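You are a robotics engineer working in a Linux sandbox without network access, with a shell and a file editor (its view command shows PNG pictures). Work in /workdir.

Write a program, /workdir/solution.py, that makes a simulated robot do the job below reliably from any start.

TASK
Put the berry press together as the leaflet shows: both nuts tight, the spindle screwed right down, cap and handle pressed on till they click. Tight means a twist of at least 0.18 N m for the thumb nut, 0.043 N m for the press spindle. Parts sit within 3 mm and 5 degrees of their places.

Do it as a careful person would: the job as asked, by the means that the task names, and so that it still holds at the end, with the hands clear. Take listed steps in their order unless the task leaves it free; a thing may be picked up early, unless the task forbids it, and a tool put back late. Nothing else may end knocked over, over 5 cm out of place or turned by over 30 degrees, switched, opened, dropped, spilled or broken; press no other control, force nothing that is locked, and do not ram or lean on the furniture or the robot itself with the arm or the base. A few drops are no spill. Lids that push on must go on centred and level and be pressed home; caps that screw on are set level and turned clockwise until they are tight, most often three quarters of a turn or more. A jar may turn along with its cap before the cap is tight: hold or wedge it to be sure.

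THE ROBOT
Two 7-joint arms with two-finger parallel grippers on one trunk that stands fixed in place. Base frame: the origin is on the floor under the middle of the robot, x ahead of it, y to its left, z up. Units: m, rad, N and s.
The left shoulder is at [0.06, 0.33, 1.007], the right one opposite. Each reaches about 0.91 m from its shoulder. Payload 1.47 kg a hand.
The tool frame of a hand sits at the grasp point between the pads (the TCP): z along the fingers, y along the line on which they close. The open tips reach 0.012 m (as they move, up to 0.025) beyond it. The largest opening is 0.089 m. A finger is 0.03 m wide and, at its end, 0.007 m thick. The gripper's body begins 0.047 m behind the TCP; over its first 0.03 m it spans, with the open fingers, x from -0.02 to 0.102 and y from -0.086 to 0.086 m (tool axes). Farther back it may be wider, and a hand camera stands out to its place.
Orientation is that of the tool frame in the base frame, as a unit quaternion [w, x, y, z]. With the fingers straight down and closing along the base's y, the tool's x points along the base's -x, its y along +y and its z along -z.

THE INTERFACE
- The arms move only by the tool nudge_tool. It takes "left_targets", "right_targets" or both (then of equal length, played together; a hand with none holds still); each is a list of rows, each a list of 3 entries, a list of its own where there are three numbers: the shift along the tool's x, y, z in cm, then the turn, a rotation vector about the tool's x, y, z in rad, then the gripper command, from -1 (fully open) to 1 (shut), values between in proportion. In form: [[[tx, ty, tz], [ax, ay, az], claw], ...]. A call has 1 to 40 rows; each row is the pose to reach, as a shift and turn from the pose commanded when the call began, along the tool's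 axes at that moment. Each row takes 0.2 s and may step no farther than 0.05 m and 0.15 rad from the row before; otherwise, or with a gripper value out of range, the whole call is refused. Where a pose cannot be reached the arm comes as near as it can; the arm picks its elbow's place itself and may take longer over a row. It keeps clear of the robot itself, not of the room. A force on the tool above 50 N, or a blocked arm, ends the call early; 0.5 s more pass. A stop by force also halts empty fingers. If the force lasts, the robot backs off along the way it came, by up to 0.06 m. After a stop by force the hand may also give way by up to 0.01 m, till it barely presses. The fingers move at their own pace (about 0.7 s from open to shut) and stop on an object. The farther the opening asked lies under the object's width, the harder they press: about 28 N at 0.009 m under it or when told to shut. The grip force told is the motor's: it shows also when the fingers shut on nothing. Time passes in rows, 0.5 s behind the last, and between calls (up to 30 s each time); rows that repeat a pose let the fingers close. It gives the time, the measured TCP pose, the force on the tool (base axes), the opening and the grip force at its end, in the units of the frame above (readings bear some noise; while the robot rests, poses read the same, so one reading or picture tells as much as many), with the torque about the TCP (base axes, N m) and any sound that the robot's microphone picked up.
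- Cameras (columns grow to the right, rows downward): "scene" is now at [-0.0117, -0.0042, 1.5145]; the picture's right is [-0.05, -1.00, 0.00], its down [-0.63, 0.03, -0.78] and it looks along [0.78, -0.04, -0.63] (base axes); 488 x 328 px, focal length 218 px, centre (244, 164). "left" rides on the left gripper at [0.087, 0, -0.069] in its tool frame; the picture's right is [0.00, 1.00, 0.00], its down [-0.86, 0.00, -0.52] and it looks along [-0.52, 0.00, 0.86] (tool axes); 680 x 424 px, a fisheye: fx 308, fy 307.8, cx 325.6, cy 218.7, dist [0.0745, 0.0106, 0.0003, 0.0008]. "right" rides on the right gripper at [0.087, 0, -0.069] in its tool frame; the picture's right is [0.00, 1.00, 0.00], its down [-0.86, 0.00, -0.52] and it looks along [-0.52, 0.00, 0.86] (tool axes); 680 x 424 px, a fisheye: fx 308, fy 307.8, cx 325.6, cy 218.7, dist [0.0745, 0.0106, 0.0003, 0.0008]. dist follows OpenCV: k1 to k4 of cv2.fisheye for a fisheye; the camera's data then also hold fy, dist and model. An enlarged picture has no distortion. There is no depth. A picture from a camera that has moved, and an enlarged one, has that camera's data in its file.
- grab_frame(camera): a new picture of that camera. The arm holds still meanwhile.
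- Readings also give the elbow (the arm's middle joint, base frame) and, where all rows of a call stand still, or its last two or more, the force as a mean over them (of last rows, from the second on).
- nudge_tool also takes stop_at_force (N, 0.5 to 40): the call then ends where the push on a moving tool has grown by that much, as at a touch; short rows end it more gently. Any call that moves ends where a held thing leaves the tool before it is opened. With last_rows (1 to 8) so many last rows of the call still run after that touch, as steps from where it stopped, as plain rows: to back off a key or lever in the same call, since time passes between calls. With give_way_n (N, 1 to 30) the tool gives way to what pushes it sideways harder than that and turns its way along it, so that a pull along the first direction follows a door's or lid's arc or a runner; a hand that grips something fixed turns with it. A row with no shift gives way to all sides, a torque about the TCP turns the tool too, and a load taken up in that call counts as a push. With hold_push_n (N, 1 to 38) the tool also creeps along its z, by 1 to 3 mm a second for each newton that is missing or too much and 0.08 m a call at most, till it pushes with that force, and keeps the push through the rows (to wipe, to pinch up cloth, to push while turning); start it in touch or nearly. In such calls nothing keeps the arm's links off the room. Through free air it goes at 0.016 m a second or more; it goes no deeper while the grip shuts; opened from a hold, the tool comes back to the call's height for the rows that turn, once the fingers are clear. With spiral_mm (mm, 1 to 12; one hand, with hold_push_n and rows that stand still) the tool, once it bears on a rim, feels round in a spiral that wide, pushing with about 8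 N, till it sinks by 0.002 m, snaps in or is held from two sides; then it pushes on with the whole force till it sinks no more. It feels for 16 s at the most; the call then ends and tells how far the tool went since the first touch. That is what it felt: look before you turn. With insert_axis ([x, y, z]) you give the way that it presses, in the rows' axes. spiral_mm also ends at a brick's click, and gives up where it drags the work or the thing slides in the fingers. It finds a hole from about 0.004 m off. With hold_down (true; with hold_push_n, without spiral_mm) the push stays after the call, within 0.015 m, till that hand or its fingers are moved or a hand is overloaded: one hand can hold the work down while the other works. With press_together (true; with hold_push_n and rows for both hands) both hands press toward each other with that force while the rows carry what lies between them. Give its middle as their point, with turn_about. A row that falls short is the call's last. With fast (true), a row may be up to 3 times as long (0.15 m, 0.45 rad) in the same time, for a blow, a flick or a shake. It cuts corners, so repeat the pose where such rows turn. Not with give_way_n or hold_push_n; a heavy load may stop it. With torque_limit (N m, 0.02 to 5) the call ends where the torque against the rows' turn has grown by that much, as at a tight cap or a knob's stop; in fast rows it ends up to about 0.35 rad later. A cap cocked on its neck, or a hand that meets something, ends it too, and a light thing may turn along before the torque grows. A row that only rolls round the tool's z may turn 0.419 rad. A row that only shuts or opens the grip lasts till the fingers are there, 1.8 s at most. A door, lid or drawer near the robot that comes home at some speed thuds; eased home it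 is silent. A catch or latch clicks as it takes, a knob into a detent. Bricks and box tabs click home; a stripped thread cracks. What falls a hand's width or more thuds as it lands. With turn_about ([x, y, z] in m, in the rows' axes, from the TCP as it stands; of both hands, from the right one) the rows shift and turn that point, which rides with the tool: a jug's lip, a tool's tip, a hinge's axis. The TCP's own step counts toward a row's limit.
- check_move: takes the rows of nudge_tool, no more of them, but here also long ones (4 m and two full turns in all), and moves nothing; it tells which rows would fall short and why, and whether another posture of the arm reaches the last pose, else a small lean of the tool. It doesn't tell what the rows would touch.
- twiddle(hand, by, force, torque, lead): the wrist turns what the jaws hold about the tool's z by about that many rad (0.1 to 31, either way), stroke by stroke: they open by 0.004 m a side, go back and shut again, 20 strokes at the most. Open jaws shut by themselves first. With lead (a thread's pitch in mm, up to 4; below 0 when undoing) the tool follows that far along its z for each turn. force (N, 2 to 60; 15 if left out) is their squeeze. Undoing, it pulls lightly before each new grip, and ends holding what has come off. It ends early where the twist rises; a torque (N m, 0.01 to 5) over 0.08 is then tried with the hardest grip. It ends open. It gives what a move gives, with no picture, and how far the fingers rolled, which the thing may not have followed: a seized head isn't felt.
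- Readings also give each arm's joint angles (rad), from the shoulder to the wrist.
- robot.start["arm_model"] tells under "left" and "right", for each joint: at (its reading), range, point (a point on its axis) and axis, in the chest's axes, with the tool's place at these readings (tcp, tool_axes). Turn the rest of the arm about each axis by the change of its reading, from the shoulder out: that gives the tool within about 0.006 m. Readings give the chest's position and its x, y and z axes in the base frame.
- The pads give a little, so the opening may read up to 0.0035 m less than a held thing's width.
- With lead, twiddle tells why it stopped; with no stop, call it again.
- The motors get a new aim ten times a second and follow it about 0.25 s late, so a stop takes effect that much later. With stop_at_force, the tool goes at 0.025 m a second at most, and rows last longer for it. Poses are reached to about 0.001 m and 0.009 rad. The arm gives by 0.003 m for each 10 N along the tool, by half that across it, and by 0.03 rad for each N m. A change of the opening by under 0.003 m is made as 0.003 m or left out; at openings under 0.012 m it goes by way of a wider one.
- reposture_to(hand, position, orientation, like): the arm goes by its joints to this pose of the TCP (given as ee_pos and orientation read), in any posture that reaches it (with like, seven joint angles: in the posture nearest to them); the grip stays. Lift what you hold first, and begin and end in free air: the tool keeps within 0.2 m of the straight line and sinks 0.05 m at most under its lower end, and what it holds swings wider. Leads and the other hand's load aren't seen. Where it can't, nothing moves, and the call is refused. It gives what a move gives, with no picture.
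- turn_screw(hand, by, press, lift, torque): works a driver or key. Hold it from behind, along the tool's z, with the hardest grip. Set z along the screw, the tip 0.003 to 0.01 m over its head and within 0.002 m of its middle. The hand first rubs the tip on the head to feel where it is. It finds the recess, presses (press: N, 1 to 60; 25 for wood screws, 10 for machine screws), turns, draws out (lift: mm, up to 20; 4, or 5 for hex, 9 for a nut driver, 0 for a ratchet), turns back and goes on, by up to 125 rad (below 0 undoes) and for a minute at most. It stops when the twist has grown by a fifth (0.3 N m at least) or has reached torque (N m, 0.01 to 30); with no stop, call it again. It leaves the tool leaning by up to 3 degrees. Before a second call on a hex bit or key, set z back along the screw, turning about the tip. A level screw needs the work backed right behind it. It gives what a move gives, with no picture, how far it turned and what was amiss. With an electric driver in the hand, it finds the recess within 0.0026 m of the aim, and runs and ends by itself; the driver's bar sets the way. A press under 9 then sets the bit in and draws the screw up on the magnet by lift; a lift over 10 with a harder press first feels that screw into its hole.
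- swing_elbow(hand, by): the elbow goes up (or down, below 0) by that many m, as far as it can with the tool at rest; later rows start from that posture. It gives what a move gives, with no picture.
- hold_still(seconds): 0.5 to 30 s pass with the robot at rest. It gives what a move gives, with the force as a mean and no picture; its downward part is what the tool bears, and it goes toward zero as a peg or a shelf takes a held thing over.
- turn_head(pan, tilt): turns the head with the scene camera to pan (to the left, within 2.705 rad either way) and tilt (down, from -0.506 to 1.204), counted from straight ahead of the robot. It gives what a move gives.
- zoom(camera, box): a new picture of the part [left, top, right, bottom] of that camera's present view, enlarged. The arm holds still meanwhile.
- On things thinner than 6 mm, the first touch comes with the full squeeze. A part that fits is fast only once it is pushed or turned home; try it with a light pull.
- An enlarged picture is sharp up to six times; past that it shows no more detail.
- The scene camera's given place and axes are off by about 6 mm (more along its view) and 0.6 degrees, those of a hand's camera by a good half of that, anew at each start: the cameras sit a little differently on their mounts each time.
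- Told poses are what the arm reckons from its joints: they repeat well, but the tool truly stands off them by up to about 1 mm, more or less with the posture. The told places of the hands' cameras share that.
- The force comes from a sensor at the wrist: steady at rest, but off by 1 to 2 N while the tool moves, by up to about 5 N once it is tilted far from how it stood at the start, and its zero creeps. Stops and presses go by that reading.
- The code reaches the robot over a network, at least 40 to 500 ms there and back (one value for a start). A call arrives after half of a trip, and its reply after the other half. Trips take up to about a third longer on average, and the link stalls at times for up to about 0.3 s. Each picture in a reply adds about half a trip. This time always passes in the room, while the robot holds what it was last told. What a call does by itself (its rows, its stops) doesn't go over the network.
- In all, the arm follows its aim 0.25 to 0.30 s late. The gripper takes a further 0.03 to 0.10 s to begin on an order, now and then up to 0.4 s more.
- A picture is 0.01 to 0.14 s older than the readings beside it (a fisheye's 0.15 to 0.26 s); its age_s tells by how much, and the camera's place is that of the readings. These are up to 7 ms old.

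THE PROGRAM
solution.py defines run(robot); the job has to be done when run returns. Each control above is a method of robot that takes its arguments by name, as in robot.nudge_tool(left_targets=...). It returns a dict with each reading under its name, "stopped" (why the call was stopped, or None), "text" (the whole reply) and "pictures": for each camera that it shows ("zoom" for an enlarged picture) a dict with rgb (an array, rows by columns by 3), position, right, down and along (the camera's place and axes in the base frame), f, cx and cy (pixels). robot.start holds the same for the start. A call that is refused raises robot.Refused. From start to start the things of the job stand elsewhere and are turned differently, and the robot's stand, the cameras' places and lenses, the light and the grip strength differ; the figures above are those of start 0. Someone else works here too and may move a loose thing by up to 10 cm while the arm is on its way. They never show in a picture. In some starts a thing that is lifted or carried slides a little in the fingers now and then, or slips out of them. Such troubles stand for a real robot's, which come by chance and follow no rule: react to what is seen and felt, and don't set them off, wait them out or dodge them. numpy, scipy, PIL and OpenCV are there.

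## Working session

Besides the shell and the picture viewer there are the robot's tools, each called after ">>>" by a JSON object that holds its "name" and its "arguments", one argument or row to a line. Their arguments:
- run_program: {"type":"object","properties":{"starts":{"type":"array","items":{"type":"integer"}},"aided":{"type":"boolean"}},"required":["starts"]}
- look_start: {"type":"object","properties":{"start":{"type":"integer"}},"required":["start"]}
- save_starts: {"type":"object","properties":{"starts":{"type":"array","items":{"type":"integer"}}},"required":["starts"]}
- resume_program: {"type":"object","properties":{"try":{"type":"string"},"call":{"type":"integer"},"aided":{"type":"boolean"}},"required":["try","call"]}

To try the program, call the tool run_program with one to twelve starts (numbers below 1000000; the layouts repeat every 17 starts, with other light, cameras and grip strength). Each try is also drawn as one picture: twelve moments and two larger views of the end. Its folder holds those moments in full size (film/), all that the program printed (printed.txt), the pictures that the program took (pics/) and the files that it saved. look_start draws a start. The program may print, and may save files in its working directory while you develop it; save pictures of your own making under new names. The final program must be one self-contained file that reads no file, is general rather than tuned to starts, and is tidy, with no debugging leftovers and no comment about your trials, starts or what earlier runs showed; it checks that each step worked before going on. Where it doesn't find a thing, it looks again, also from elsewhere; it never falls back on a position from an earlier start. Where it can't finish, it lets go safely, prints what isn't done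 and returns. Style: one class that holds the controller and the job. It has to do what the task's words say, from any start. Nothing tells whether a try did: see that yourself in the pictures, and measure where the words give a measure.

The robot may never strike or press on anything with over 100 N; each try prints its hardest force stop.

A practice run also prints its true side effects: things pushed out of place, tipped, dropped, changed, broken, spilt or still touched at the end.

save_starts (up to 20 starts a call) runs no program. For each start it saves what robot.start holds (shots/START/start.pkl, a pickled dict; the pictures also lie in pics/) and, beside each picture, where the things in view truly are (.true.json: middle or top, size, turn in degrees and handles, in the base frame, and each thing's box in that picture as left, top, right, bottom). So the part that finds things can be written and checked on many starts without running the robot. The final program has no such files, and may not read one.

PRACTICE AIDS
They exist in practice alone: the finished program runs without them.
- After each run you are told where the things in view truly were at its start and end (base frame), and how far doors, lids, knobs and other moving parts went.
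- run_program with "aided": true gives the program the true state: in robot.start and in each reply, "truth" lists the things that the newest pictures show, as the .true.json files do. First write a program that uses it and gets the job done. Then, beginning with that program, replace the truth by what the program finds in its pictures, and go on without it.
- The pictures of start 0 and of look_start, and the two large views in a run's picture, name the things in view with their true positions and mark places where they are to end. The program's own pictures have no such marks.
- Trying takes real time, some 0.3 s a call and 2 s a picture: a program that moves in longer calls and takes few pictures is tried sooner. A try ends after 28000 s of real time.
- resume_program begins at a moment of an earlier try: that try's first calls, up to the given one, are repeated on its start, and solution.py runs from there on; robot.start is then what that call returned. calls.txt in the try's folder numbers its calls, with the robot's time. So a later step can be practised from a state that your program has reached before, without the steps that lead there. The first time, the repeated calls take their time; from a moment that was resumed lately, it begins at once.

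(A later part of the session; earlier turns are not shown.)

```bash
cd /workdir && cat dev/p5_robot.py
```

```text
class BerryPress:
    """Drives both arms and puts the berry press together.

    A step that goes wrong raises RuntimeError; the part is then looked for and the step is tried again."""

    def __init__(self, robot):
        self.robot = robot
        self.reading = dict(robot.start)
        self.lens = {hand: {key: robot.start["pictures"][hand][key] for key in ("f", "cx", "cy", "dist")}
                     for hand in SHOULDERS}
        self.gap = {hand: WIDEST for hand in SHOULDERS}
        self.mount = {hand: MOUNT for hand in SHOULDERS}
        self.hand = None        # the hand at work; the other one is parked
        self.load = None        # the part in that hand, and its pose in the tool's frame
        self.span = 0.0         # the opening at which it was gripped
        self.tone = {}          # the table's colour in each camera
        self.table = None       # the height of the table's top
        self.top = None         # its outline
        self.things = {}        # the poses of all that stands on it
        self.hosts = {}         # for a thing that sits in or on another one, that one's name
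        self.lost = {}          # the things that have to be looked for, and where they were last
        self.doubts = {}        # how often in a row a thing was not recognised where it should be
        self.awkward = []       # poses in which a part could not be gripped as needed
        self.posture = {}       # each arm's joint angles when it is parked
        self.sounds = []        # what has been heard

    # ------------------------------------------------------------ moving

    def call(self, control, **arguments):
        reply = getattr(self.robot, control)(**arguments)
        self.reading.update(reply)
        self.sounds.append(reply.get("heard") or "")
        return reply

    def tool(self):
        w, x, y, z = self.reading[self.hand + "_orientation"]
        return pose(self.reading[self.hand + "_ee_pos"], Rotation.from_quat([x, y, z, w]).as_rotvec())

    def force(self):
        return np.array(self.reading[self.hand + "_ft_force"])

    def opening(self):
        return self.reading[self.hand + "_opening"]

    def route(self, ways, step, turn_step=0.14, dwell=1):
        """The tool's poses on straight lines from where it is through the given poses."""
        roll = self.reading[self.hand + "_joint angles"][6] * (1 if self.hand == "left" else -1)
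        here, poses = coordinates(self.hand, self.tool(), roll), []
        for way in ways:
            there = coordinates(self.hand, way)
            change = there - here
            count = int(max(norm(change[:3]) / step, (abs(change[3]) + norm(change[4:])) / turn_step)) + 1
            poses += [upright(c[:3], c[3], c[4:]) for c in np.linspace(here, there, count + 1)[1:]] + [way] * dwell
            here = there
        return poses

    def rows(self, poses):
        claw = float(np.clip(1 - 2 * self.gap[self.hand] / WIDEST, -1, 1))
        rows, turn = [], np.zeros(3)
        for step in inv(self.tool()) @ np.array(poses):
            short = turn_of(step)
            turn = min(short, short - 2 * np.pi * unit(short), key=lambda option: norm(option - turn))
            rows.append([(step[:3, 3] * 100).tolist(), turn.tolist(), claw])
        return {self.hand + "_targets": rows}

    def play(self, poses, **options):
        """Runs the poses as rows; gives the reason for a stop, or None."""
        for first in range(0, len(poses), 40):
            stopped = self.call("nudge_tool", **self.rows(poses[first:first + 40]), **options)["stopped"]
            if self.load and ("left the tool" in (stopped or "") or self.opening() < self.span / 2):
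                name, self.load = self.load[0], None
                self.lost[name] = self.tool()[:3, 3]
                raise RuntimeError(f"the {name} slipped out of the fingers")
            if stopped:
                return stopped
        return None

    def move(self, *ways, step=0.045):
        stopped = self.play(self.route(ways, step))
        if stopped:
            raise RuntimeError(stopped)

    def feel(self, goal, force, step=0.004):
        """Moves toward the goal until something is touched; gives whether it was."""
        stopped = self.play(self.route([goal], step, dwell=0), stop_at_force=force)
        if stopped and "as was asked" not in stopped:
            raise RuntimeError(stopped)
        return bool(stopped)

    def set_fingers(self, gap):
        self.gap[self.hand] = min(gap, WIDEST)
        self.play([self.tool()] * 2)

    def use(self, hand):
        """Parks the hand at work, if it is another one, and goes on with this one."""
        if self.hand not in (None, hand):
            self.park()
        self.hand = hand

    def park(self):
        """Takes the hand to its side of the table, and the arm back to its usual posture."""
        hand = self.hand
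        T = upright(SHOULDERS[hand] * [1, 1.4, 1] + [0.36, 0, 0.09], 0.0)
        stopped = self.play(self.route(self.clear_way(T), 0.045))
        if stopped and self.tool()[2, 3] < 1.0:
            raise RuntimeError(stopped)
        joints = np.array(self.reading[hand + "_joint angles"])
        usual = self.posture.setdefault(hand, joints)
        if not self.load and (stopped or np.abs(joints - usual).max() > 0.6):
            self.call("reposture_to", hand=hand, position=T[:3, 3].tolist(), orientation=[0, 1, 0, 0], like=usual.tolist())

    # ------------------------------------------------------------ keeping clear

    def cloud(self, *without):
        """Points on all the things that stand about, but for those named; the lowest first."""
        points = np.vstack([np.zeros((0, 3))] + [apply(T, surface(kind_of(name))[:, :3])
                                                 for name, T in self.things.items() if name not in without])
        return points[np.argsort(points[:, 2])]

    def carried(self):
        """The solids of the part in the hand, in the tool's frame."""
        return placed(MODELS[kind_of(self.load[0])]["solids"], self.load[1]) if self.load else []

    def clearance(self, hand, T, opening, cloud, carried=()):
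        """The least room between the hand at T (with the solids that it carries) and the cloud or the table."""
        room = np.inf
        for solid in placed([*finger_solids(opening), *HAND_BODY, *carried], T) + [forearm_solid(hand, T)]:
            bottom = lowest(solid)
            near = cloud[bisect.bisect(cloud[:, 2], bottom - 0.03):]
            near = near[(near - solid["T"][:3, 3]) ** 2 @ np.ones(3) < (norm(solid["half"]) + 0.03) ** 2]
            room = min(room, bottom - (self.table or 0) + 2 * MM, distance(near, [solid]).min() if len(near) else room)
        return room

    def spare_room(self, goal):
        """A function that tells, for a pose on the way to the goal, how much more room there is than is needed."""
        hand, start, cloud, carried = self.hand, self.tool(), self.cloud(), self.carried()
        opening = self.opening() if self.load else max(self.opening(), self.gap[hand])
        ends = [(T, max(self.clearance(hand, T, opening, cloud, carried), 0) - 1.5 * MM) for T in (start, goal)]

        def spare(T):
            needs = [room + 0.25 * norm((T - end)[:2, 3]) + 0.03 * norm(turn_of(inv(end) @ T)) for end, room in ends]
            return self.clearance(hand, T, opening, cloud, carried) - min(0.025, *needs)

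        return spare

    def clear_way(self, goal):
        """The corners of the lowest way to the goal that is clear."""
        start, spare, best = self.tool(), self.spare_room(goal), (-np.inf, None)
        for height in np.arange(min(start[2, 3], goal[2, 3]), max(1.17, start[2, 3] + 0.01), 0.035):
            ways = [drawn_in(self.hand, moved(T, UP * (height - T[2, 3]))) for T in (start, goal) if height > T[2, 3] + MM]
            least = np.inf
            for T in self.route(ways + [goal], 0.02, 0.2, dwell=0):
                least = min(least, spare(T))
                if least <= best[0]:
                    break
            else:
                best = least, ways + [goal]
            if best[0] >= 0:
                break
        return best[1]

    def travel(self, goal):
        """Goes to the goal by a clear way; a load is carried low for as long as there is room."""
        climb = (goal - self.tool())[2, 3]
        if self.load and climb > 0.05:
            spare, level = self.spare_room(goal), self.route([moved(goal, -UP * climb)], 0.02, 0.2, dwell=0)
            low = list(itertools.takewhile(lambda T: spare(T) >= 0, level))
            if len(low) > 6:
                self.move(low[-4])
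        self.move(*self.clear_way(goal))

    # ------------------------------------------------------------ looking

    def picture(self, box):
        """An enlarged picture from the working hand's camera."""
        hand = self.hand
        shot = self.call("zoom", camera=hand, box=[int(round(edge)) for edge in box])["pictures"]["zoom"]
        axes = Rotation.from_matrix(np.array([shot["right"], shot["down"], shot["along"]]).T)
        tool, rgb = pose(self.tool()[:3, 3], axes.as_rotvec()) @ inv(pose(turn=turn_of(MOUNT))), np.asarray(shot["rgb"])
        return dict(camera=hand, rgb=rgb, soft=cv2.GaussianBlur(rgb.astype(np.float32), (0, 0), 0.8), f=shot["f"],
                    centre=np.array([shot["cx"], shot["cy"]]) - 0.5, tool=tool, T=tool @ self.mount[hand],
                    fingers=placed(finger_solids(self.opening()), inv(self.mount[hand])),
                    load=placed(self.carried(), inv(self.mount[hand])))

    def look_at(self, points, margin=0.01):
        """An enlarged picture from the working hand that takes in the points."""
        seen, lens = apply(inv(self.tool() @ self.mount[self.hand]), points), self.lens[self.hand]
        angle = np.arctan2(np.hypot(seen[:, 0], seen[:, 1]), seen[:, 2])[:, None]
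        bent = angle * (1 + sum(k * angle ** (2 * n + 2) for n, k in enumerate(lens["dist"])))
        pixels = np.clip(unit(seen[:, :2]) * bent * lens["f"] + [lens["cx"], lens["cy"]], (70, 0), (590, 424))
        middle, size = (pixels.max(0) + pixels.min(0)) / 2, np.ptp(pixels, axis=0).max() / 2
        size = max(size + margin * lens["f"] / np.linalg.norm(seen, axis=1).mean(), 60)
        half = np.minimum(size, np.minimum(middle, (680, 424) - middle).clip(20))
        return self.picture(np.clip([*(middle - half), *(middle + half)], 0, [680, 424, 680, 424]))

    def points_of(self, name):
        return apply(self.things[name], surface(kind_of(name))[:200, :3])

    def covers(self, view, *without):
        """The solids that may hide something in a view, in its camera's frame."""
        solids = view["fingers"] + view["load"]
        for name, T in self.things.items():
            seen_as = inv(view["T"]) @ T
            if name not in without:
                solids += [solid for solid in placed(MODELS[kind_of(name)]["solids"], seen_as) if in_sight(view, solid)]
        return solids

    def prepare(self, view, *without):
        """Sorts the pixels by paint, and marks those that the known things explain."""
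        if "maps" not in view:
            view["maps"] = paint_maps(view, self.tone[view["camera"]])
        view["free"] = np.ones(view["rgb"].shape[:2], np.float32)
        blank(view, self.covers(view, *without))

    def fit(self, name, T, views, reach, lift=1.5 * MM, tilt=1e-4, spin=0.1, without=(), padding=0):
        """The pose near T at which the thing's edges fit the views, and how much of its outline was found."""
        covers = {id(view): self.covers(view, name, *without) for view in views}
        x, support = align(MODELS[kind_of(name)], views, lambda x, view: inv(view["T"]) @ moved(T, x[:3], x[3:]),
                           [reach, reach, lift, tilt, tilt, spin], reach, lambda view: covers[id(view)], padding)
        return moved(T, x[:3], x[3:]), support

    def family(self, name):
        """A thing and all that sits in or on it."""
        return [name] + [member for part, host in self.hosts.items() if host == name for member in self.family(part)]

    def note(self, name, T):
        """Takes a thing's new pose; what sits in or on it goes along."""
        change = T @ inv(self.things.setdefault(name, T))
        self.things.update({member: change @ self.things[member] for member in self.family(name)})

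    def forget(self, name):
        self.hosts.pop(name, None)
        return self.things.pop(name, None)

    def vacant(self, name, host, seats):
        """The poses of those seats that no other part of the kind has taken."""
        others = [T for other, T in self.things.items() if other != name and kind_of(other) == kind_of(name)]
        poses = [self.things[host] @ seat for seat in seats] if host in self.things else []
        return [T for T in poses if all(norm((T - other)[:3, 3]) > 0.025 for other in others)]

    def best_fit(self, name, guessed, without, lift):
        """The best of some pairs of a guessed pose and a view, once fitted: its merit from 0 to 1, and its pose."""
        kind, best = kind_of(name), (0.0, None)
        reach = max(4 * MM, 0.09 * np.abs(surface(kind)[:, :2]).max())
        for T, view in guessed:
            for _ in range(2):
                T, support = self.fit(name, T, [view], reach, lift, without=without)
            best = max(best, (support * likeness(kind, view, T)[0], T), key=lambda guess: guess[0])
        return best

    def search(self, name, views, table, without=()):
        """The best place for the thing, standing as usual, that one of the views shows: its merit and its pose."""
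        found, lift = [], 0.012 if not self.table else 2 * MM if self.mount[self.hand] is MOUNT else 0.3 * MM
        for view in views:
            self.prepare(view, name, *without)
            found += [(*guess, view) for guess in guesses(kind_of(name), *RESTS[kind_of(name)][0], view, table)[:3]]
        found.sort(key=lambda guess: -guess[0])
        return self.best_fit(name, [guess[1:] for guess in found[:8]], without, lift)

    def spot(self, name, views, least):
        """Searches the views for a loose part that stands as usual, on the table or in its stand; notes it if it is found."""
        merit, T = self.search(name, views, self.table)
        host, seats, _ = STANDS.get(kind_of(name), (None, [], 0))
        for view in views if host else ():
            self.prepare(view, name, host)
        standing, seat = self.best_fit(name, itertools.product(self.vacant(name, host, seats), views), (), 2 * MM)
        log('    spot', name, '%.2f %.2f' % (merit, standing), T is not None and show(T))
        if 1.4 * standing > max(merit, least):
            self.things[name], self.hosts[name] = seat, host
        elif merit > least:
            self.things[name] = T

    def as_built(self, name):
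        """Makes a model of a thing with all that now sits in or on it, to be sought within a quarter turn; gives its name."""
        T, members = self.things[name], self.family(name)
        shape = f"({', '.join(members)})"
        MODELS[shape] = joined(*((MODELS[kind_of(member)], inv(T) @ self.things[member]) for member in members))
        RESTS[shape] = [(flat(yaw=yaw_of(T) - np.pi / 2), 180)]
        return shape

    def spot_stand(self, name, views):
        """Searches the views for the pan, the rack or the block, which may have been moved with all that is in them."""
        members, shape = self.family(name), "full rack" if name == "rack" else name
        if name in self.things:
            T, support = self.fit(name, self.things[name], views, 4 * MM, 0.3 * MM)
            if support > 0.5:
                self.note(name, T)
                return True
            shape = self.as_built(name)
        merit, T = self.search(shape, views, self.table, members)
        log('    spot stand', name, '%.2f' % merit, T is not None and show(T))
        if merit > 0.3:
            self.note(name, self.fit(shape, T, views, 4 * MM, 0.3 * MM, without=members)[0] if name in self.things else T)
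        return merit > 0.3

    # ------------------------------------------------------------ getting to know the table

    def overview(self, hand, x, y):
        """A picture from high over this point of the table."""
        self.use(hand)
        if not self.load:
            self.gap[hand] = WIDEST
        self.travel(drawn_in(hand, upright((x, y, 1.09), 0.0, (0.45, 0))))
        return self.picture((121, 0, 531, 290))

    def sweep(self, x):
        """Pictures of the whole table, from a row of points at that distance."""
        views = []
        for hand, side in ("left", 1), ("right", -1):
            views += [self.overview(hand, x, side * y) for y in (0.42, 0.12)]
            self.tone.setdefault(hand, table_tone(views[-2:]))
        return views

    def find_pan(self, views):
        """The bowl gives the pan's middle; the posts give its turn, and the spout which way round it is."""
        for height in [self.table] if self.table else [0.74, 0.71, 0.77, 0.68, 0.80]:
            merit, bowl = self.search("bowl", views, height)
            if merit > 0.15:
                view = min(views, key=lambda view: norm(project(view, apply(inv(view["T"]), bowl[:3, 3])) - view["centre"]))
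                fits = [self.fit("pan", T, [view], 6 * MM, 0.01, 0.004) for T in turned(bowl, 5)[:36]]
                T, support = max(fits, key=lambda fit: fit[1])
                if support > 0.6:
                    spout = [sum(likeness("spout", view, turn)[0] for view in views) for turn in turned(T, 180)]
                    self.note("pan", turned(T, 180)[np.argmax(spout)])
                    self.table = self.table or T[2, 3]
                    return True
        return False

    def find_leaflet(self, views):
        """The leaflet stands in the way of the arms and shows pictures of the parts, so it has to be known."""
        for view in views:
            self.prepare(view, "leaflet")
        shifts, found = np.mgrid[-0.3:0.3:0.012, -0.4:0.4:0.012, 0:1].reshape(3, -1).T, []
        for yaw in np.arange(-0.7, 0.7, 0.05):
            T = flat(0.85, 0, self.table, yaw)
            scores = sum(likeness("leaflet", view, T, shifts) for view in views)
            found.append((scores.max(), moved(T, shifts[scores.argmax()])))
        fits = [self.fit("leaflet", T, views, 0.025) for _, T in sorted(found, key=lambda guess: -guess[0])[:4]]
        self.things["leaflet"] = self.fit("leaflet", max(fits, key=lambda fit: fit[1])[0], views, 0.008)[0]

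    def find_top(self, views):
        spots = np.mgrid[0.2:1.1:0.01, -0.9:0.9:0.01, 0:1].T[0] + UP * self.table
        bare = np.zeros(spots.shape[:2], bool)
        for view in views:
            where = project(view, apply(inv(view["T"]), spots)).astype(np.float32)
            bare |= cv2.remap(cv2.blur(view["maps"]["table"], (9, 9)), where, None, cv2.INTER_NEAREST) > 0.9
        pieces, _ = ndimage.label(bare)
        self.top = spatial.ConvexHull(spots[pieces == np.bincount(pieces[bare]).argmax(), :2]).equations

    def inside_top(self, points):
        """How far inside the table's edge each point lies."""
        return -(np.asarray(points)[..., :2] @ self.top[:, :2].T + self.top[:, 2]).max(-1)

    def find_things(self, views):
        """Finds what is still missing, the surest matches first; gives whether all is known now."""
        if "rack" not in self.things and self.spot_stand("rack", views):
            self.things.update(zip(STAVES, (self.things["rack"] @ slot for slot in RACK_SLOTS)))
            self.hosts.update(dict.fromkeys(STAVES, "rack"))
        if "block" not in self.things:
            self.spot_stand("block", views)
        parts = ["yoke", "hoop", "ram", "cap", "handle", *NUTS, "sieve", "spindle"]
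        for least, name in itertools.product((0.45, 0.3), parts):
            if name not in self.things:
                self.spot(name, views, least)
        return all(name in self.things for name in ["rack", "block", *parts])

    def survey(self):
        """Finds the table and all things on it, from further viewpoints where need be; gives the pictures."""
        self.use("right")
        self.park()
        views = []
        for x in 0.56, 0.46, 0.66:
            latest = self.sweep(x)
            views += latest
            if "pan" not in self.things and self.find_pan(latest):
                self.find_top(latest)
                self.find_leaflet(latest[1::2])
            if "pan" in self.things and self.find_things(latest):
                break
        if "pan" not in self.things or "rack" not in self.things:
            raise RuntimeError("the pan and the rack were not both found")
        return views
```

```bash
cd /workdir && cat tools/t2.py && cat tools/build.py && cat tools/ed.py
```

```text
# moved stands, offline: every stored triple of wide search views
from off import *
import off,copy,re
got=[]; off.log=lambda *a: got.append(a[2]) if a[0].strip()=='spot stand' else None
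rng=np.random.default_rng(1)
for run in sys.argv[1:]:
    L=open(f'/workdir/runs/{run}/log.txt').read(); ids=[int(i) for i,f in re.findall(r'picture (\d+) \w+ f=(\d+)',L)]
    if run.startswith('028'): A=lviews('/workdir/runs/'+run); sets=[A[k:k+3] for k in (0,3,6,27)]
    else:
        firsts=[int(m) for m in re.findall(r'> look_for[^\n]*\n(?:[^\n]*\n){1,8}?[^\n]*picture (\d+)',L)]; sets=[lviews('/workdir/runs/'+run,[k,k+1,k+2]) for k in firsts]
    for V in sets:
      out=[]
      for name in 'pan','rack','block':
        b=BerryPress(Fake(0)); b.__dict__.update(copy.deepcopy(V[-1]['state']))
        if run.startswith('028'): b.note('pan',state('027_start83',242).things['pan'])
        true=b.things[name]; vis=sum(((lambda p:(p>20).all() and (p<np.array(v['rgb'].shape[1::-1])-20).all())(project(v,apply(inv(v['T']),true[:3,3]+UP*0.03)))) for v in V)
        b.note(name,moved(true,heading(rng.uniform(0,7))*rng.uniform(0.02,0.1),UP*rng.uniform(-0.5,0.5))); got.clear(); t=time.time(); ok=b.spot_stand(name,V); d=inv(true)@b.things[name]
        out.append('%s/%d v%d m%s %s'%(name[0],len(b.family(name)),vis,got[-1] if got else '-',('%.1fmm %.1f'%(norm(d[:3,3])*1000,np.degrees(wrap(yaw_of(d),np.pi/2 if name=='block' else 7)))) if ok else 'no'))
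      print(run[-2:],' | '.join(out),flush=True)
import sys,glob,base64,zlib
src=''.join(open(p).read() for p in sorted(glob.glob('/workdir/dev/p[0-9]*.py')))
if sys.argv[1]=='final':
    src=''.join(l for l in src.splitlines(True) if not l.lstrip().startswith('log('))
    src+='\n\ndef run(robot):\n    BerryPress(robot).run()\n'
else:
    src+=open('/workdir/dev/harness.py').read()
    if len(sys.argv)>2: src+='STATE = %r\n'%base64.b64encode(zlib.compress(open(f'/workdir/runs/{sys.argv[2]}/cp_{sys.argv[3]}.pkl','rb').read())).decode()
    src+=open('/workdir/dev/'+sys.argv[1]+'.py').read()
compile(src,'solution.py','exec'); open('/workdir/solution.py','w').write(src); print(len(src.splitlines()),'lines')
def sub(path,old,new):
    s=open(path).read(); assert s.count(old)==1,(path,s.count(old),old[:60]); open(path,'w').write(s.replace(old,new))
def between(path,a,b,new):
    s=open(path).read(); i=s.index(a); j=s.index(b,i) if b else len(s); open(path,'w').write(s[:i]+new+s[j:])
P1,P2,P3,P4,P5,P6,P7,H=['/workdir/dev/'+n for n in('p1_geom.py','p2_parts.py','p3_find.py','p4_hand.py','p5_robot.py','p6_job.py','p7_steps.py','harness.py')]
```

```bash
cd /workdir && cat dev/p6_job.py
```

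```text
    def room_at(self, points, *without, avoid=()):
        """How far, seen from above, each point lies from all things and from the table's edge."""
        taken = spatial.cKDTree(np.vstack([self.cloud(*without), *avoid])[:, :2])
        return np.minimum(taken.query(points[..., :2], distance_upper_bound=0.1)[0], self.inside_top(points))

    def touch_table(self):
        """Feels the table's height with the fingertips, at a free spot near the pan."""
        hand, cloud = self.hand, self.cloud()
        spots = np.mgrid[0.3:0.8:0.02, -0.6:0.6:0.02, 0:1].reshape(3, -1).T + UP * self.table
        spots = spots[self.room_at(spots) > 0.045]
        poses = np.array([upright(spot + UP * (fingertip(0) + 0.018), bearing(hand, spot)) for spot in spots])
        costs = strain(hand, poses, 0, self.table) + np.linalg.norm(spots - self.things["pan"][:3, 3], axis=1)
        for T in poses[np.argsort(costs)[:np.isfinite(costs).sum()]]:
            if self.clearance(hand, T, 0, cloud) > 0.019:
                self.gap[hand] = 0
                self.travel(T)
                if self.feel(moved(T, -UP * 0.035), 2.5, step=0.002):
                    self.table = self.tool()[2, 3] - fingertip(0)
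                    self.move(moved(T, UP * 0.02))
                    return
        raise RuntimeError("the table was not felt")

    def calibrate(self, hand):
        """Finds how the camera sits on the hand, from pictures of the pan with the wrist rolled four ways.

        Rolling tells nothing about the camera's own turn about the fingers, so that is left as it was built."""
        self.use(hand)
        self.touch_table()
        self.gap[hand], views, pan = WIDEST, [], self.things["pan"]
        above = drawn_in(hand, upright(pan[:3, 3] + UP * 0.28, 0), 0.95)[:3, 3]
        for roll in -2.2, -0.75, 0.75, 2.2:
            self.travel(upright(above, bearing(hand, above) + roll))
            views.append(self.look_at(apply(pan, ring(115, FLOOR)[:, :3]), 0.02))
        bowls = [self.search("bowl", [view], self.table, ["pan"])[1] for view in views]
        if any(bowl is None for bowl in bowls):
            self.forget("pan")
            raise RuntimeError("the pan is not where it was seen")
        middle = np.mean([bowl[:3, 3] for bowl in bowls], axis=0)
        errors = [(middle - bowl[:3, 3]) @ view["tool"][:3, :3] for bowl, view in zip(bowls, views)]
        pan, mount = flat(*middle[:2], self.table, yaw_of(pan)), moved(self.mount[hand], np.mean(errors, axis=0))
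        for reach in 6 * MM, 4 * MM, 2 * MM, 1.5 * MM:
            def poses(x):
                return moved(mount, x[:3], x[3:6]), moved(pan, (*x[6:8], 0), x[8:])

            def seen_as(x, view):
                camera, thing = poses(x)
                return inv(view["tool"] @ camera) @ thing

            spread = [0.004, 0.004, 0.004, 0.007, 0.007, 1e-5, 0.01, 0.01, 0.003, 0.003, 0.03]
            x, support = align(MODELS["pan"], views, seen_as, spread, reach, lambda view: view["fingers"])
            mount, pan = poses(x)
        log('    calibrated', hand, '%.2f' % support)
        if support < 0.6:
            self.forget("pan")
            raise RuntimeError(f"the {hand} camera could not be calibrated")
        self.mount[hand], self.things["pan"] = mount, flat(*pan[:2, 3], self.table, yaw_of(pan))

    def refine(self, views):
        """Fits all things anew to older views, now that the cameras' places are known."""
        for view in views:
            view["T"] = view["tool"] @ self.mount[view["camera"]]
        for name in [name for name in self.things if name != "pan" and name not in self.hosts]:
            shape, T = "full rack" if name == "rack" else name, resting(kind_of(name), self.things[name], self.table)
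            for reach in 8 * MM, 3 * MM:
                T, _ = self.fit(shape, T, views, reach, lift=0.5 * MM, without=self.family(name))
            self.note(name, T)

    # ------------------------------------------------------------ keeping track of things

    def locate(self, name, reach=4 * MM):
        """Looks closely at a thing and brings its pose up to date; gives False if it had to be searched for."""
        kind, known = kind_of(name), self.things[name]
        view = self.look_at(self.points_of(name), reach + 0.008)
        lift = 1.5 * MM if name in ("pan", "yoke", "hoop") else 0.3 * MM
        tilt = 0.04 if name == "spindle" and name in self.hosts else 0.004
        if name != "pan" and name not in self.hosts and norm(resting(kind, known, self.table) - known) < 6 * MM:
            known, tilt = resting(kind, known, self.table), 1e-4
        shifts = [0 * UP] + [heading(k * np.pi / 3) * share * reach for share in (0.6, 1.7) for k in range(6)]
        best = 0.0, None
        for shift, degrees in itertools.product(shifts, (0, 20, -20) if kind == "nut" else (0,)):
            T = self.fit(name, moved(known @ at(degrees=degrees), shift), [view], reach, lift, tilt)[0]
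            T, support = self.fit(name, T, [view], 1.5 * MM, lift, tilt)
            best = max(best, (support - 5 * norm(shift), T), key=lambda fit: fit[0])
            if best[0] > 0.72:
                break
        log('    locate', name, '%.2f' % best[0])
        doubts = self.doubts.pop(name, 0)
        if best[0] > 0.42 - 0.07 * min(doubts, 2):
            self.note(name, best[1])
            return True
        self.lost[name], self.doubts[name] = known[:3, 3], doubts + 1
        self.look_for(name)
        return False

    def circle(self, point, radius):
        """Pictures, from three sides, of all that lies within the radius of a point."""
        self.use(self.hand if self.load else "left" if point[1] > 0 else "right")
        if not self.load:
            self.gap[self.hand] = WIDEST
        views, cloud = [], self.cloud()
        for yaw in bearing(self.hand, point) + np.array([-2.0, 0.0, 2.0]):
            for height in np.arange(0.06 + 1.15 * radius, 0.4, 0.03):
                T = drawn_in(self.hand, upright(point + max(radius - 0.14, 0) * heading(yaw) + UP * height, yaw), 0.95)
                camera = T @ MOUNT
                aim = swing(camera[:3, :3] @ (0, -0.9 * radius, 1), unit(point - camera[:3, 3]))
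                T = drawn_in(self.hand, moved(T, turn=aim))
                if self.clearance(self.hand, T, WIDEST, cloud, self.carried()) > 0.025:
                    break
            self.travel(T)
            views.append(self.look_at(point + radius * np.vstack([camera[:3, :2].T, -camera[:3, :2].T])))
        return views

    def look_for(self, name):
        """Searches for a lost thing: where it should be, round about there, and then all over the table."""
        last = self.lost[name][:2]
        spots = sorted(itertools.product((0.5, 0.72), (-0.45, -0.15, 0.15, 0.45)), key=lambda spot: norm(spot - last))
        found = name in self.things and self.find_closely(name)
        for spot in last, *spots:
            if found:
                break
            views = self.circle(np.array([*spot, self.table + 0.03]), 0.22)
            if name in ("pan", "rack", "block"):
                found = self.spot_stand(name, views)
            else:
                self.forget(name)
                if kind_of(name) in STANDS:
                    self.spot_stand(STANDS[kind_of(name)][0], views)
                found = self.find_part(name, views, 0.01) and self.find_closely(name)
        if not found:
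            raise LookupError(f"the {name} was not found")
        del self.lost[name]

    def find_closely(self, name):
        if kind_of(name) not in SEATS or len(self.family(name)) > 1:
            return False
        points = self.points_of(name)
        middle = points.mean(0)
        return self.find_part(name, self.circle(middle, np.linalg.norm(points - middle, axis=1).max() + 0.02), 0.022)

    def find_part(self, name, views, least):
        """Searches the views for a part that may lie anyhow; gives whether it was found."""
        kind, before, rng = kind_of(name), self.forget(name), np.random.default_rng(int(self.reading["t"]))
        padding = 0.25 * len(views) * (len(MODELS[kind]["edges"]) + len(MODELS[kind]["limbs"]))
        for view in views:
            self.prepare(view)
            top = slab(900, 900, -20, 0, inv(view["T"]) @ flat(0.6, 0, self.table), "table")
            weigh(view, self.covers(view) + [top], paints_of(kind), self.inside_top)

        def shown(T):
            return evidence(kind, views, T[None, :3, :3], T[None, :3, 3], 400)[0]

        def rated(T, bonus=1.0, lift=3 * MM, tilt=0.15, host=None):
            for reach in 4 * MM, 2 * MM:
                T, support = self.fit(name, T, views, reach, lift, tilt, 0.15, padding=padding)
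            sunk = max((resting(kind, T, self.table) - T)[2, 3], 0) / (2 * MM)
            return bonus * support ** 2 * shown(T) / (1 + sunk ** 2), T, host

        def best(count):
            return [T for _, T, _ in sorted(found, key=lambda option: -option[0])[:count]]

        found = [rated(T) for T in hunt(kind, views, rng)[:16] + [before] * (before is not None)]
        for count in 4, 4, 3, 2, 2, 1:
            found += [rated(jolted(kind, T, rng)) for T in best(count) for _ in range(4)]
        free = best(1)[0]
        lying = [turned_about_middle(kind, settled(kind, free, rest, self.table), UP * np.radians(degrees))
                 for rest, period in RESTS[kind] for degrees in range(0, period or 1, 30)]
        found += [rated(T, 1.25, 0.2 * MM, 1e-4) for T in lying if shown(T) > 0.5 * shown(free)]
        for host, seats, _ in [places[kind] for places in (STANDS, SEATS) if kind in places]:
            found += [rated(T, 1.4, 1.5 * MM, 0.02, host) for T in self.vacant(name, host, seats)]
        merit, T, host = max(found, key=lambda option: option[0])
        log('    find part', name, '%.3f' % merit, host, show(T), 'free %.3f' % max(option[0] for option in found[:80]))
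        if merit > least:
            self.things[name] = T
            if host:
                self.hosts[name] = host
        return merit > least

    def check_load(self, held):
        """Looks whether the part still sits in the fingers as it was gripped, and allows for a slide or a swing."""
        name, camera, down = self.load[0], inv(self.mount[self.hand]), -self.tool()[2, :3]
        pivot = at(z=17) @ pose(turn=(0, np.arctan2(down[0], down[2]), 0))
        view = self.look_at(apply(self.tool() @ held, surface(kind_of(name))[:200, :3]), 0.018)
        covers = self.covers(dict(view, load=[]))

        def slid(x):
            return pivot @ pose(x[:3], x[3:]) @ inv(pivot) @ held

        def fitted(slide, swung, freedom, penalty):
            """Only the numbers that have the freedom are taken over; the others take up the grip's small errors."""
            x, spread = np.array([0, 0, slide, 0, swung, 0]), np.maximum(freedom, [0.3 * MM] * 3 + [0.005] * 3)
            for reach in max(1.5 * MM, 1.5 * freedom[2]), 1.5 * MM:
                step, support = align(MODELS[kind_of(name)], [view], lambda step, _: camera @ slid(x + step), spread, reach,
                                      lambda _: covers)
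                x = x + step
            log('    load', penalty, rel(pose(x[:3], x[3:])), '%.2f' % support)
            return support - penalty, slid(x * (np.array(freedom) > 0))

        fits = [fitted(0, 0, [0] * 6, 0)]
        if fits[0][0] < 0.8:
            fits += [fitted(slide * MM, 0, [0, 0, 2 * MM, 0, 0, 0], 0.08) for slide in (3, 6, 10)]
        if max(fit[0] for fit in fits) < 0.45:
            fits += [fitted(slide * MM, swung, [MM, 0, 3 * MM, 0, 0.1, 0], 0.22)
                     for slide in (0, 7) for swung in (-0.4, -0.2, -0.07, 0.07, 0.2, 0.4)]
        self.load = name, max(fits, key=lambda fit: fit[0])[1]

    # ------------------------------------------------------------ taking and setting down

    def reaches(self, hand, ways):
        """Asks the robot whether the hand gets through these poses."""
        self.use(hand)
        try:
            reply = self.call("check_move", **self.rows(self.route(ways, 0.3, 0.7, dwell=0)[:40]))
        except self.robot.Refused:
            return False
        return "short" not in reply["text"]

    def fits_in(self, hand, T, opening, cloud):
        """Whether the open hand has room at T and on its way there."""
        ways = T, backed(T, 0.03), drawn_in(hand, backed(T, 0.06), 0.985)
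        return all(self.clearance(hand, way, opening, cloud) > 2.5 * MM for way in ways)

    def plans(self, name, goals, final, rise):
        """Ways to take a part to one of the goals in one grip, the easiest first."""
        kind, cloud = kind_of(name), self.cloud(name)
        starts, options, found = turned(self.things[name], SYMMETRY[kind]), [], []
        if kind == "stave":
            starts = np.vstack([starts, starts @ at(z=95) @ UPSIDE_DOWN])
        for hand, (grip, width, cost) in itertools.product(SHOULDERS, grips(kind, final)):
            taking = strain(hand, starts @ grip, width + ROOM, self.table)
            if taking.min() < np.inf:
                setting = strain(hand, goals @ grip, width + ROOM, self.table, rise)
                setting += np.linspace(0, 0.3, len(goals)) * (not final)
                cost += 0.1 * (hand != self.hand)
                options.append((cost + taking.min() + setting.min(), cost, hand, grip, width, taking, setting))

        def easiest(poses, costs):
            for index in np.argsort(costs)[:min(np.isfinite(costs).sum(), 14)]:
                if self.fits_in(hand, poses[index] @ grip, width + ROOM, cloud):
                    return poses[index], costs[index]
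            return None, np.inf

        for least, cost, hand, grip, width, taking, setting in sorted(options, key=lambda option: option[0])[:400]:
            found.sort(key=lambda plan: plan[0])
            while found and found[0][0] <= least:
                yield found.pop(0)[1:]
            if least < np.inf:
                start, taken = easiest(starts, taking)
                goal, set_down = easiest(goals, setting) if start is not None else (None, np.inf)
                if goal is not None:
                    found.append((cost + taken + set_down, hand, start, grip, width, goal))
        yield from (plan[1:] for plan in sorted(found, key=lambda plan: plan[0]))

    def take(self, name, goals, final, depth=0.0):
        """Grips a part in a way that suits one of the goals; gives that goal, or None if no grip does."""
        for hand, start, grip, width, goal in itertools.islice(self.plans(name, goals, final, depth + 0.02), 12):
            over = [drawn_in(hand, moved(T @ grip, UP * 0.1)) for T in (start, goal)]
            if self.reaches(hand, [over[0], start @ grip, *over, moved(goal @ grip, UP * (depth + 0.005)), goal @ grip]):
                self.things[name] = start
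                self.grip(name, grip, width)
                return goal
        return None

    def grip(self, name, grip, width):
        self.gap[self.hand], before = width + ROOM, self.things[name]
< truncated lines 266-322 >
... only cock the yoke on one of its two studs
                self.play([self.tool()] * 3, hold_push_n=7, spiral_mm=2 + attempt, insert_axis=(-self.tool()[2, :3]).tolist())
                if seated(5):
                    return
            self.lift((tool_for(depth + 0.015) - self.tool())[2, 3])
        raise RuntimeError(f"the {name} did not go into its place")

    def deliver(self, goal, host, depth):
        """Sets the part in the hand down at the goal, on the table or in a host; one that may roll is looked at again."""
        name, held = self.load
        if host:
            self.lower_into(host, inv(self.things[host]) @ goal, depth)
        else:
            self.travel(moved(goal @ inv(held), UP * 0.03))
            self.check_load(held)
            self.move(moved(goal @ inv(self.load[1]), UP * 0.01), step=0.01)
            self.feel(moved(goal @ inv(self.load[1]), -UP * 0.012), 3, step=0.002)
        self.let_go(host)
        self.things[name] = moved(goal, (self.things[name] - goal)[:3, 3] * [1, 1, 0])
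        if self.tool()[2, 2] > -0.9:
            self.park()
        if abs(goal[2, 2]) < 0.99:
            self.lost[name] = goal[:3, 3]
            self.look_for(name)

    def places_for(self, name, rest, period, avoid=()):
        """Poses in which the part can lie on the table that way with room around it, and that room."""
        rest = resting(kind_of(name), moved(rest, -rest[:3, 3]), self.table)
        turns = [flat(yaw=yaw) @ rest for yaw in np.radians(range(0, period or 1, 30))]
        spots = np.mgrid[0.3:0.8:0.025, -0.55:0.55:0.025, 0:1].reshape(3, -1).T
        points = np.array([apply(T, surface(kind_of(name))[:50, :3]) for T in turns])
        rooms = self.room_at(points[:, None] + spots[:, None], name, avoid=avoid).min(-1)
        return [(moved(turns[turn], spots[spot]), min(rooms[turn, spot], 0.06)) for turn, spot in np.argwhere(rooms > 0.02)]

    def carry(self, name, places, host=None, depth=0.0):
        """Carries a part to one of the places, in whatever grip; gives whether there was one."""
        goals = [goal for T in places for goal in alike(kind_of(name), T)]
        goal = self.take(name, np.array(goals), False, depth) if goals else None
        if goal is not None:
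            self.lift(0.04)
            self.deliver(goal, host, depth)
        return goal is not None

    def handiest(self, name, places, goals, final):
        """Those of the places (pairs of pose and room) from which one grip takes the part to a goal, the best first."""
        kind = kind_of(name)
        places = [(T, room) for T, room in places
                  if all(norm((T - other)[:3, 3]) + 0.05 * norm((T - other)[:3, 2]) > 0.04 for other in self.awkward)]
        if not places or not len(goals):
            return []
        poses, costs = np.array([alike(kind, T) for T, _ in places]), np.inf
        goals = np.vstack([alike(kind, T) for T in goals])
        for hand, (grip, width, cost) in itertools.product(SHOULDERS, grips(kind, final)):
            cost += strain(hand, goals @ grip, width + ROOM, self.table, 0.02).min()
            if cost < np.inf:
                costs = np.minimum(costs, cost + strain(hand, poses.reshape(-1, 4, 4) @ grip, width + ROOM, self.table))
        costs = np.broadcast_to(costs, poses[..., 0, 0].size).reshape(len(places), -1).min(1)
        costs = costs - [10 * room for _, room in places]
        return [places[index][0] for index in np.argsort(costs)[:min(np.isfinite(costs).sum(), 150)]]

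    def stage(self, name, goals):
        """Moves a part one step nearer to where a hand can take it in a grip that suits the goals.

        Best is a hole that holds it upright, then upright on the table; else it is laid so that it can be stood up."""
        kind, onward = kind_of(name), []
        self.awkward.append(self.things[name])
        for host, seats, depth in dict(stave=[STANDS["stave"]], spindle=[SEATS["spindle"], STANDS["spindle"]]).get(kind, []):
            places = self.handiest(name, [(T, 0) for T in self.vacant(name, host, seats)], goals, True)
            if self.carry(name, places, host, depth * MM):
                return
            onward += places
        for rest, period in sorted(RESTS[kind], key=lambda rest: -rest[0][2, 2]):
            final = rest[2, 2] > 0.99
            places = self.handiest(name, self.places_for(name, rest, period), goals if final else onward, final)
            if self.carry(name, places):
                return
            onward += places[::10]
        propped = self.things[name][2, 3] > resting(kind, self.things[name], self.table)[2, 3] + 2 * MM
        if not (self.turn_over(name) or propped and self.move_aside(name, []) or self.make_room(name)):
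            raise RuntimeError(f"no grip was found on the {name}")

    def turn_over(self, name):
        """Sets a part upright by passing it from hand to hand; gives whether there was a way."""
        kind, tried = kind_of(name), []
        raised = turned(moved(self.things[name], UP * 0.03), SYMMETRY[kind])
        for hand, start, grip, width, _ in self.plans(name, raised, False, 0.02):
            if any(norm(grip - other) < 0.004 for giver, other in tried if giver == hand):
                continue
            tried.append((hand, grip))
            found = meeting(kind, hand, grip, width, self.table)
            over = drawn_in(hand, moved(start @ grip, UP * 0.1))
            if found and self.reaches(hand, [over, start @ grip, drawn_in(hand, moved(over, UP * 0.28)), found[2] @ grip]):
                self.things[name] = start
                self.grip(name, grip, width)
                self.lift(0.04)
                self.hand_over(*found)
                self.put_away()
                return True
        return False

    def hand_over(self, grip, width, place):
        """Holds the part out at that place, and takes it over with the other hand."""
        name, held = self.load
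        self.travel(drawn_in(self.hand, moved(self.tool(), UP * (place - self.tool())[2, 3])))
        self.move(place @ inv(held))
        self.check_load(held)
        holder, giving = (self.hand, self.load, self.span), placed(finger_solids(self.span) + HAND_BODY, self.tool())
        self.things[name] = self.tool() @ self.load[1]
        self.hand, self.load = OTHER[self.hand], None
        try:
            self.gap[self.hand], before = width + ROOM, backed(self.things[name] @ grip, 0.06)
            self.move(moved(before, SHOULDERS[self.hand] * [0, 0.4, 0]), before)
            view = self.look_at(self.points_of(name), 0.015)
            view["fingers"] += placed(giving, inv(view["T"]))
            for reach in max(0.12 * np.ptp(self.points_of(name), axis=0).max(), 4 * MM), 4 * MM, 1.5 * MM:
                self.things[name] = self.fit(name, self.things[name], [view], reach, reach, 0.05, 0.05)[0]
            self.close_on(name, width, self.things[name] @ grip)
            holder = self.hand, self.load, self.span
        finally:
            self.forget(name)
            self.hand, self.load = OTHER[holder[0]], None
            self.set_fingers(self.opening() + ROOM)
            clear = backed(self.tool(), 0.06)
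            self.move(clear, moved(clear, SHOULDERS[self.hand] * [0, 0.4, 0]), step=0.02)
            self.park()
            self.hand, self.load, self.span = holder
            self.move(upright(self.tool()[:3, 3], coordinates(self.hand, self.tool())[3]))

    def make_room(self, name):
        """Moves away the nearest thing that may keep the hands from a part; gives whether there was one."""
        points = self.points_of(name)
        surround = [points + 0.05 * heading(angle) for angle in np.radians(range(0, 360, 60))]
        gaps = {other: distance(points, placed(MODELS[kind_of(other)]["solids"], T)).min() for other, T in self.things.items()
                if other != name and kind_of(other) in SEATS and len(self.family(other)) == 1
                and (not self.in_place(other) or other in STAVES and not self.in_place("hoop"))}
        for other in sorted([other for other in gaps if gaps[other] < 0.06], key=gaps.get):
            host, seats, depth = STANDS.get(kind_of(other), (None, [], 0))
            free = [T for T in self.vacant(other, host, seats) if np.linalg.norm(points - T[:3, 3], axis=1).min() > 0.07]
            if self.carry(other, free, host, depth * MM) or self.move_aside(other, surround):
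                return True
        return False

    def move_aside(self, name, avoid):
        """Carries a part to a free place near by, away from the points to avoid; gives whether there was one."""
        rest, period = max(RESTS[kind_of(name)], key=lambda rest: rest[0][2, :3] @ self.things[name][2, :3])
        places = self.places_for(name, rest, period, avoid)
        places.sort(key=lambda place: norm((place[0] - self.things[name])[:3, 3]) - 8 * place[1])
        return self.carry(name, [T for T, _ in places[:40]])

    def put_away(self):
        """Sets the part in the hand down again, in its stand or on a free part of the table."""
        (name, held), cloud = self.load, self.cloud()
        host, seats, depth = STANDS.get(kind_of(name), (None, [], 0))
        options = [(0.0, T, host, depth * MM) for T in self.vacant(name, host, seats)]
        for number, (rest, period) in enumerate(RESTS[kind_of(name)]):
            options += [(1 + number - 10 * room + norm((T - self.tool())[:2, 3]), T, None, 0)
                        for T, room in self.places_for(name, rest, period)]
        options = sorted(options, key=lambda option: option[0])
        for _, T, host, depth in options:
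            goals = turned(T, SYMMETRY[kind_of(name)] or 30)
            costs = strain(self.hand, goals @ inv(held), self.span + ROOM, self.table)
            if costs.min() < np.inf and self.fits_in(self.hand, goals[costs.argmin()] @ inv(held), self.span + ROOM, cloud):
                return self.deliver(goals[costs.argmin()], host, depth)
        raise RuntimeError(f"there is no room to set the {name} down")

    # ------------------------------------------------------------ bringing the pan within reach

    def shortfall(self, pan):
        """By how much the arms are too short for the work on a pan that stands there."""
        def lack(hand, place):
            return max(stretch(hand, upright((pan @ place)[:3, 3], 0)) - 0.965, 0) * (UPPER_ARM + FOREARM)

        staves = max(lack("left", at(degrees=45 * k) @ at(SLOT, 0, 215)) for k in range(8))
        nuts = sum(min(lack(hand, at(side * POST, 0, 260)) for hand in SHOULDERS) for side in (1, -1))
        return staves + nuts + lack("right", at(z=305))

    def wall_grips(self):
        """For each way that the pan can be pulled, a hand and its pose with the fingers astride a slot's outer wall."""
        pan, cloud, found = self.things["pan"], self.cloud(), []
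        cloud = cloud[cloud[:, 2] > pan[2, 3] + 0.08]
        for slot in SLOTS:
            poses = turned(pan @ slot @ at(7.4, 0, 3, 90), 180) @ DOWN @ at(z=-25)
            options = [(cost, hand, T) for hand in SHOULDERS for cost, T in zip(strain(hand, poses, ROOM, self.table), poses)]
            for cost, hand, T in sorted(options, key=lambda option: option[0]):
                if cost < np.inf and self.clearance(hand, T, ROOM, cloud) > 3 * MM:
                    found.append((yaw_of(pan @ slot), cost, hand, T))
                    break
        return found

    def best_pull(self):
        """The straight pull that does most good: the hand, its grip, the shift, and the loose parts in the way."""
        pan, best = self.things["pan"], None
        trees = {name: spatial.cKDTree(apply(T, surface(kind_of(name))[:, :3])[:, :2]) for name, T in self.things.items()
                 if name != "pan" and name not in self.hosts}
        body, feet = self.points_of("pan")[:, :2], apply(pan, ring(110, 0, count=12)[:, :3])
        body = np.vstack([body, apply(pan, ring(116, 0, count=8, arc=(-22.5, 337.5))[:, :3])[:, :2]])
        rims, now = self.wall_grips(), {name: tree.query(body)[0].min() for name, tree in trees.items()}

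        for way in np.radians(range(0, 360, 6)):
            near = [(abs(wrap(way - rim[0])) * 2 + 0.3 * rim[1], *rim[2:]) for rim in rims if abs(wrap(way - rim[0])) < 0.4]
            blocking = set()
            for length in np.arange(0.01, 0.25, 0.01) if near else ():
                effort, hand, grip = min(near, key=lambda rim: rim[0])
                shift = heading(way) * length
                ahead = np.vstack([body, apply(grip, [(x, y, 0) for x in (-0.015, 0.015) for y in (-0.014, 0.014)])[:, :2]])
                rooms = {name: tree.query(ahead + shift[:2])[0].min() for name, tree in trees.items()}
                blocking |= {name for name in rooms if rooms[name] < min(0.018, now[name] - MM)}
                if blocking & {"rack", "block", "leaflet"} or self.inside_top(feet + shift).min() < 0.02:
                    break
                crowding = sum(max(0.045 - rooms[name], 0) for name in rooms if name not in blocking)
                cost = 60 * self.shortfall(moved(pan, shift)) + 0.3 * effort + length + 0.4 * len(blocking) + 8 * crowding
                if cost < (best[0] if best else 60 * self.shortfall(pan)):
                    best = cost, hand, grip, shift, set(blocking)
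        return best and best[1:]

    def pull_pan(self, hand, grip, shift):
        self.use(hand)
        self.gap[hand], grip = 0.008, inv(self.things["pan"]) @ grip
        self.travel(drawn_in(hand, backed(self.things["pan"] @ grip, 0.07)))
        if not self.locate("pan"):
            raise RuntimeError("the pan is not where it was seen")
        T = self.things["pan"] @ grip
        self.move(backed(T, 0.025), step=0.02)
        self.feel(T, 5)
        self.set_fingers(0)
        start, self.lost["pan"] = self.tool(), self.things["pan"][:3, 3]
        self.move(moved(start, unit(shift) * 0.01), step=0.004)
        give = moved(start, unit(shift) * 0.01)[:3, 3] - self.tool()[:3, 3]
        try:
            self.move(moved(start, unit(shift) * 0.01), moved(start, shift), step=0.006)
        finally:
            self.move(moved(self.tool(), -give), step=0.004)
            self.note("pan", moved(self.things["pan"], (self.tool() - start)[:3, 3] * [1, 1, 0]))
            self.set_fingers(0.008)
            self.move(backed(self.tool(), 0.07), step=0.02)
        del self.lost["pan"]
        self.locate("pan", 8 * MM)

    def bring_pan_near(self):
        for _ in range(3):
            pull = self.best_pull()
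            if not pull:
                return
            hand, grip, shift, blocking = pull
            way = [self.points_of("pan") + share * shift for share in (0.5, 1, 1.3)]
            for name in blocking:
                if not self.move_aside(name, way):
                    raise RuntimeError(f"the {name} could not be moved out of the pan's way")
            self.pull_pan(hand, grip, shift)
```

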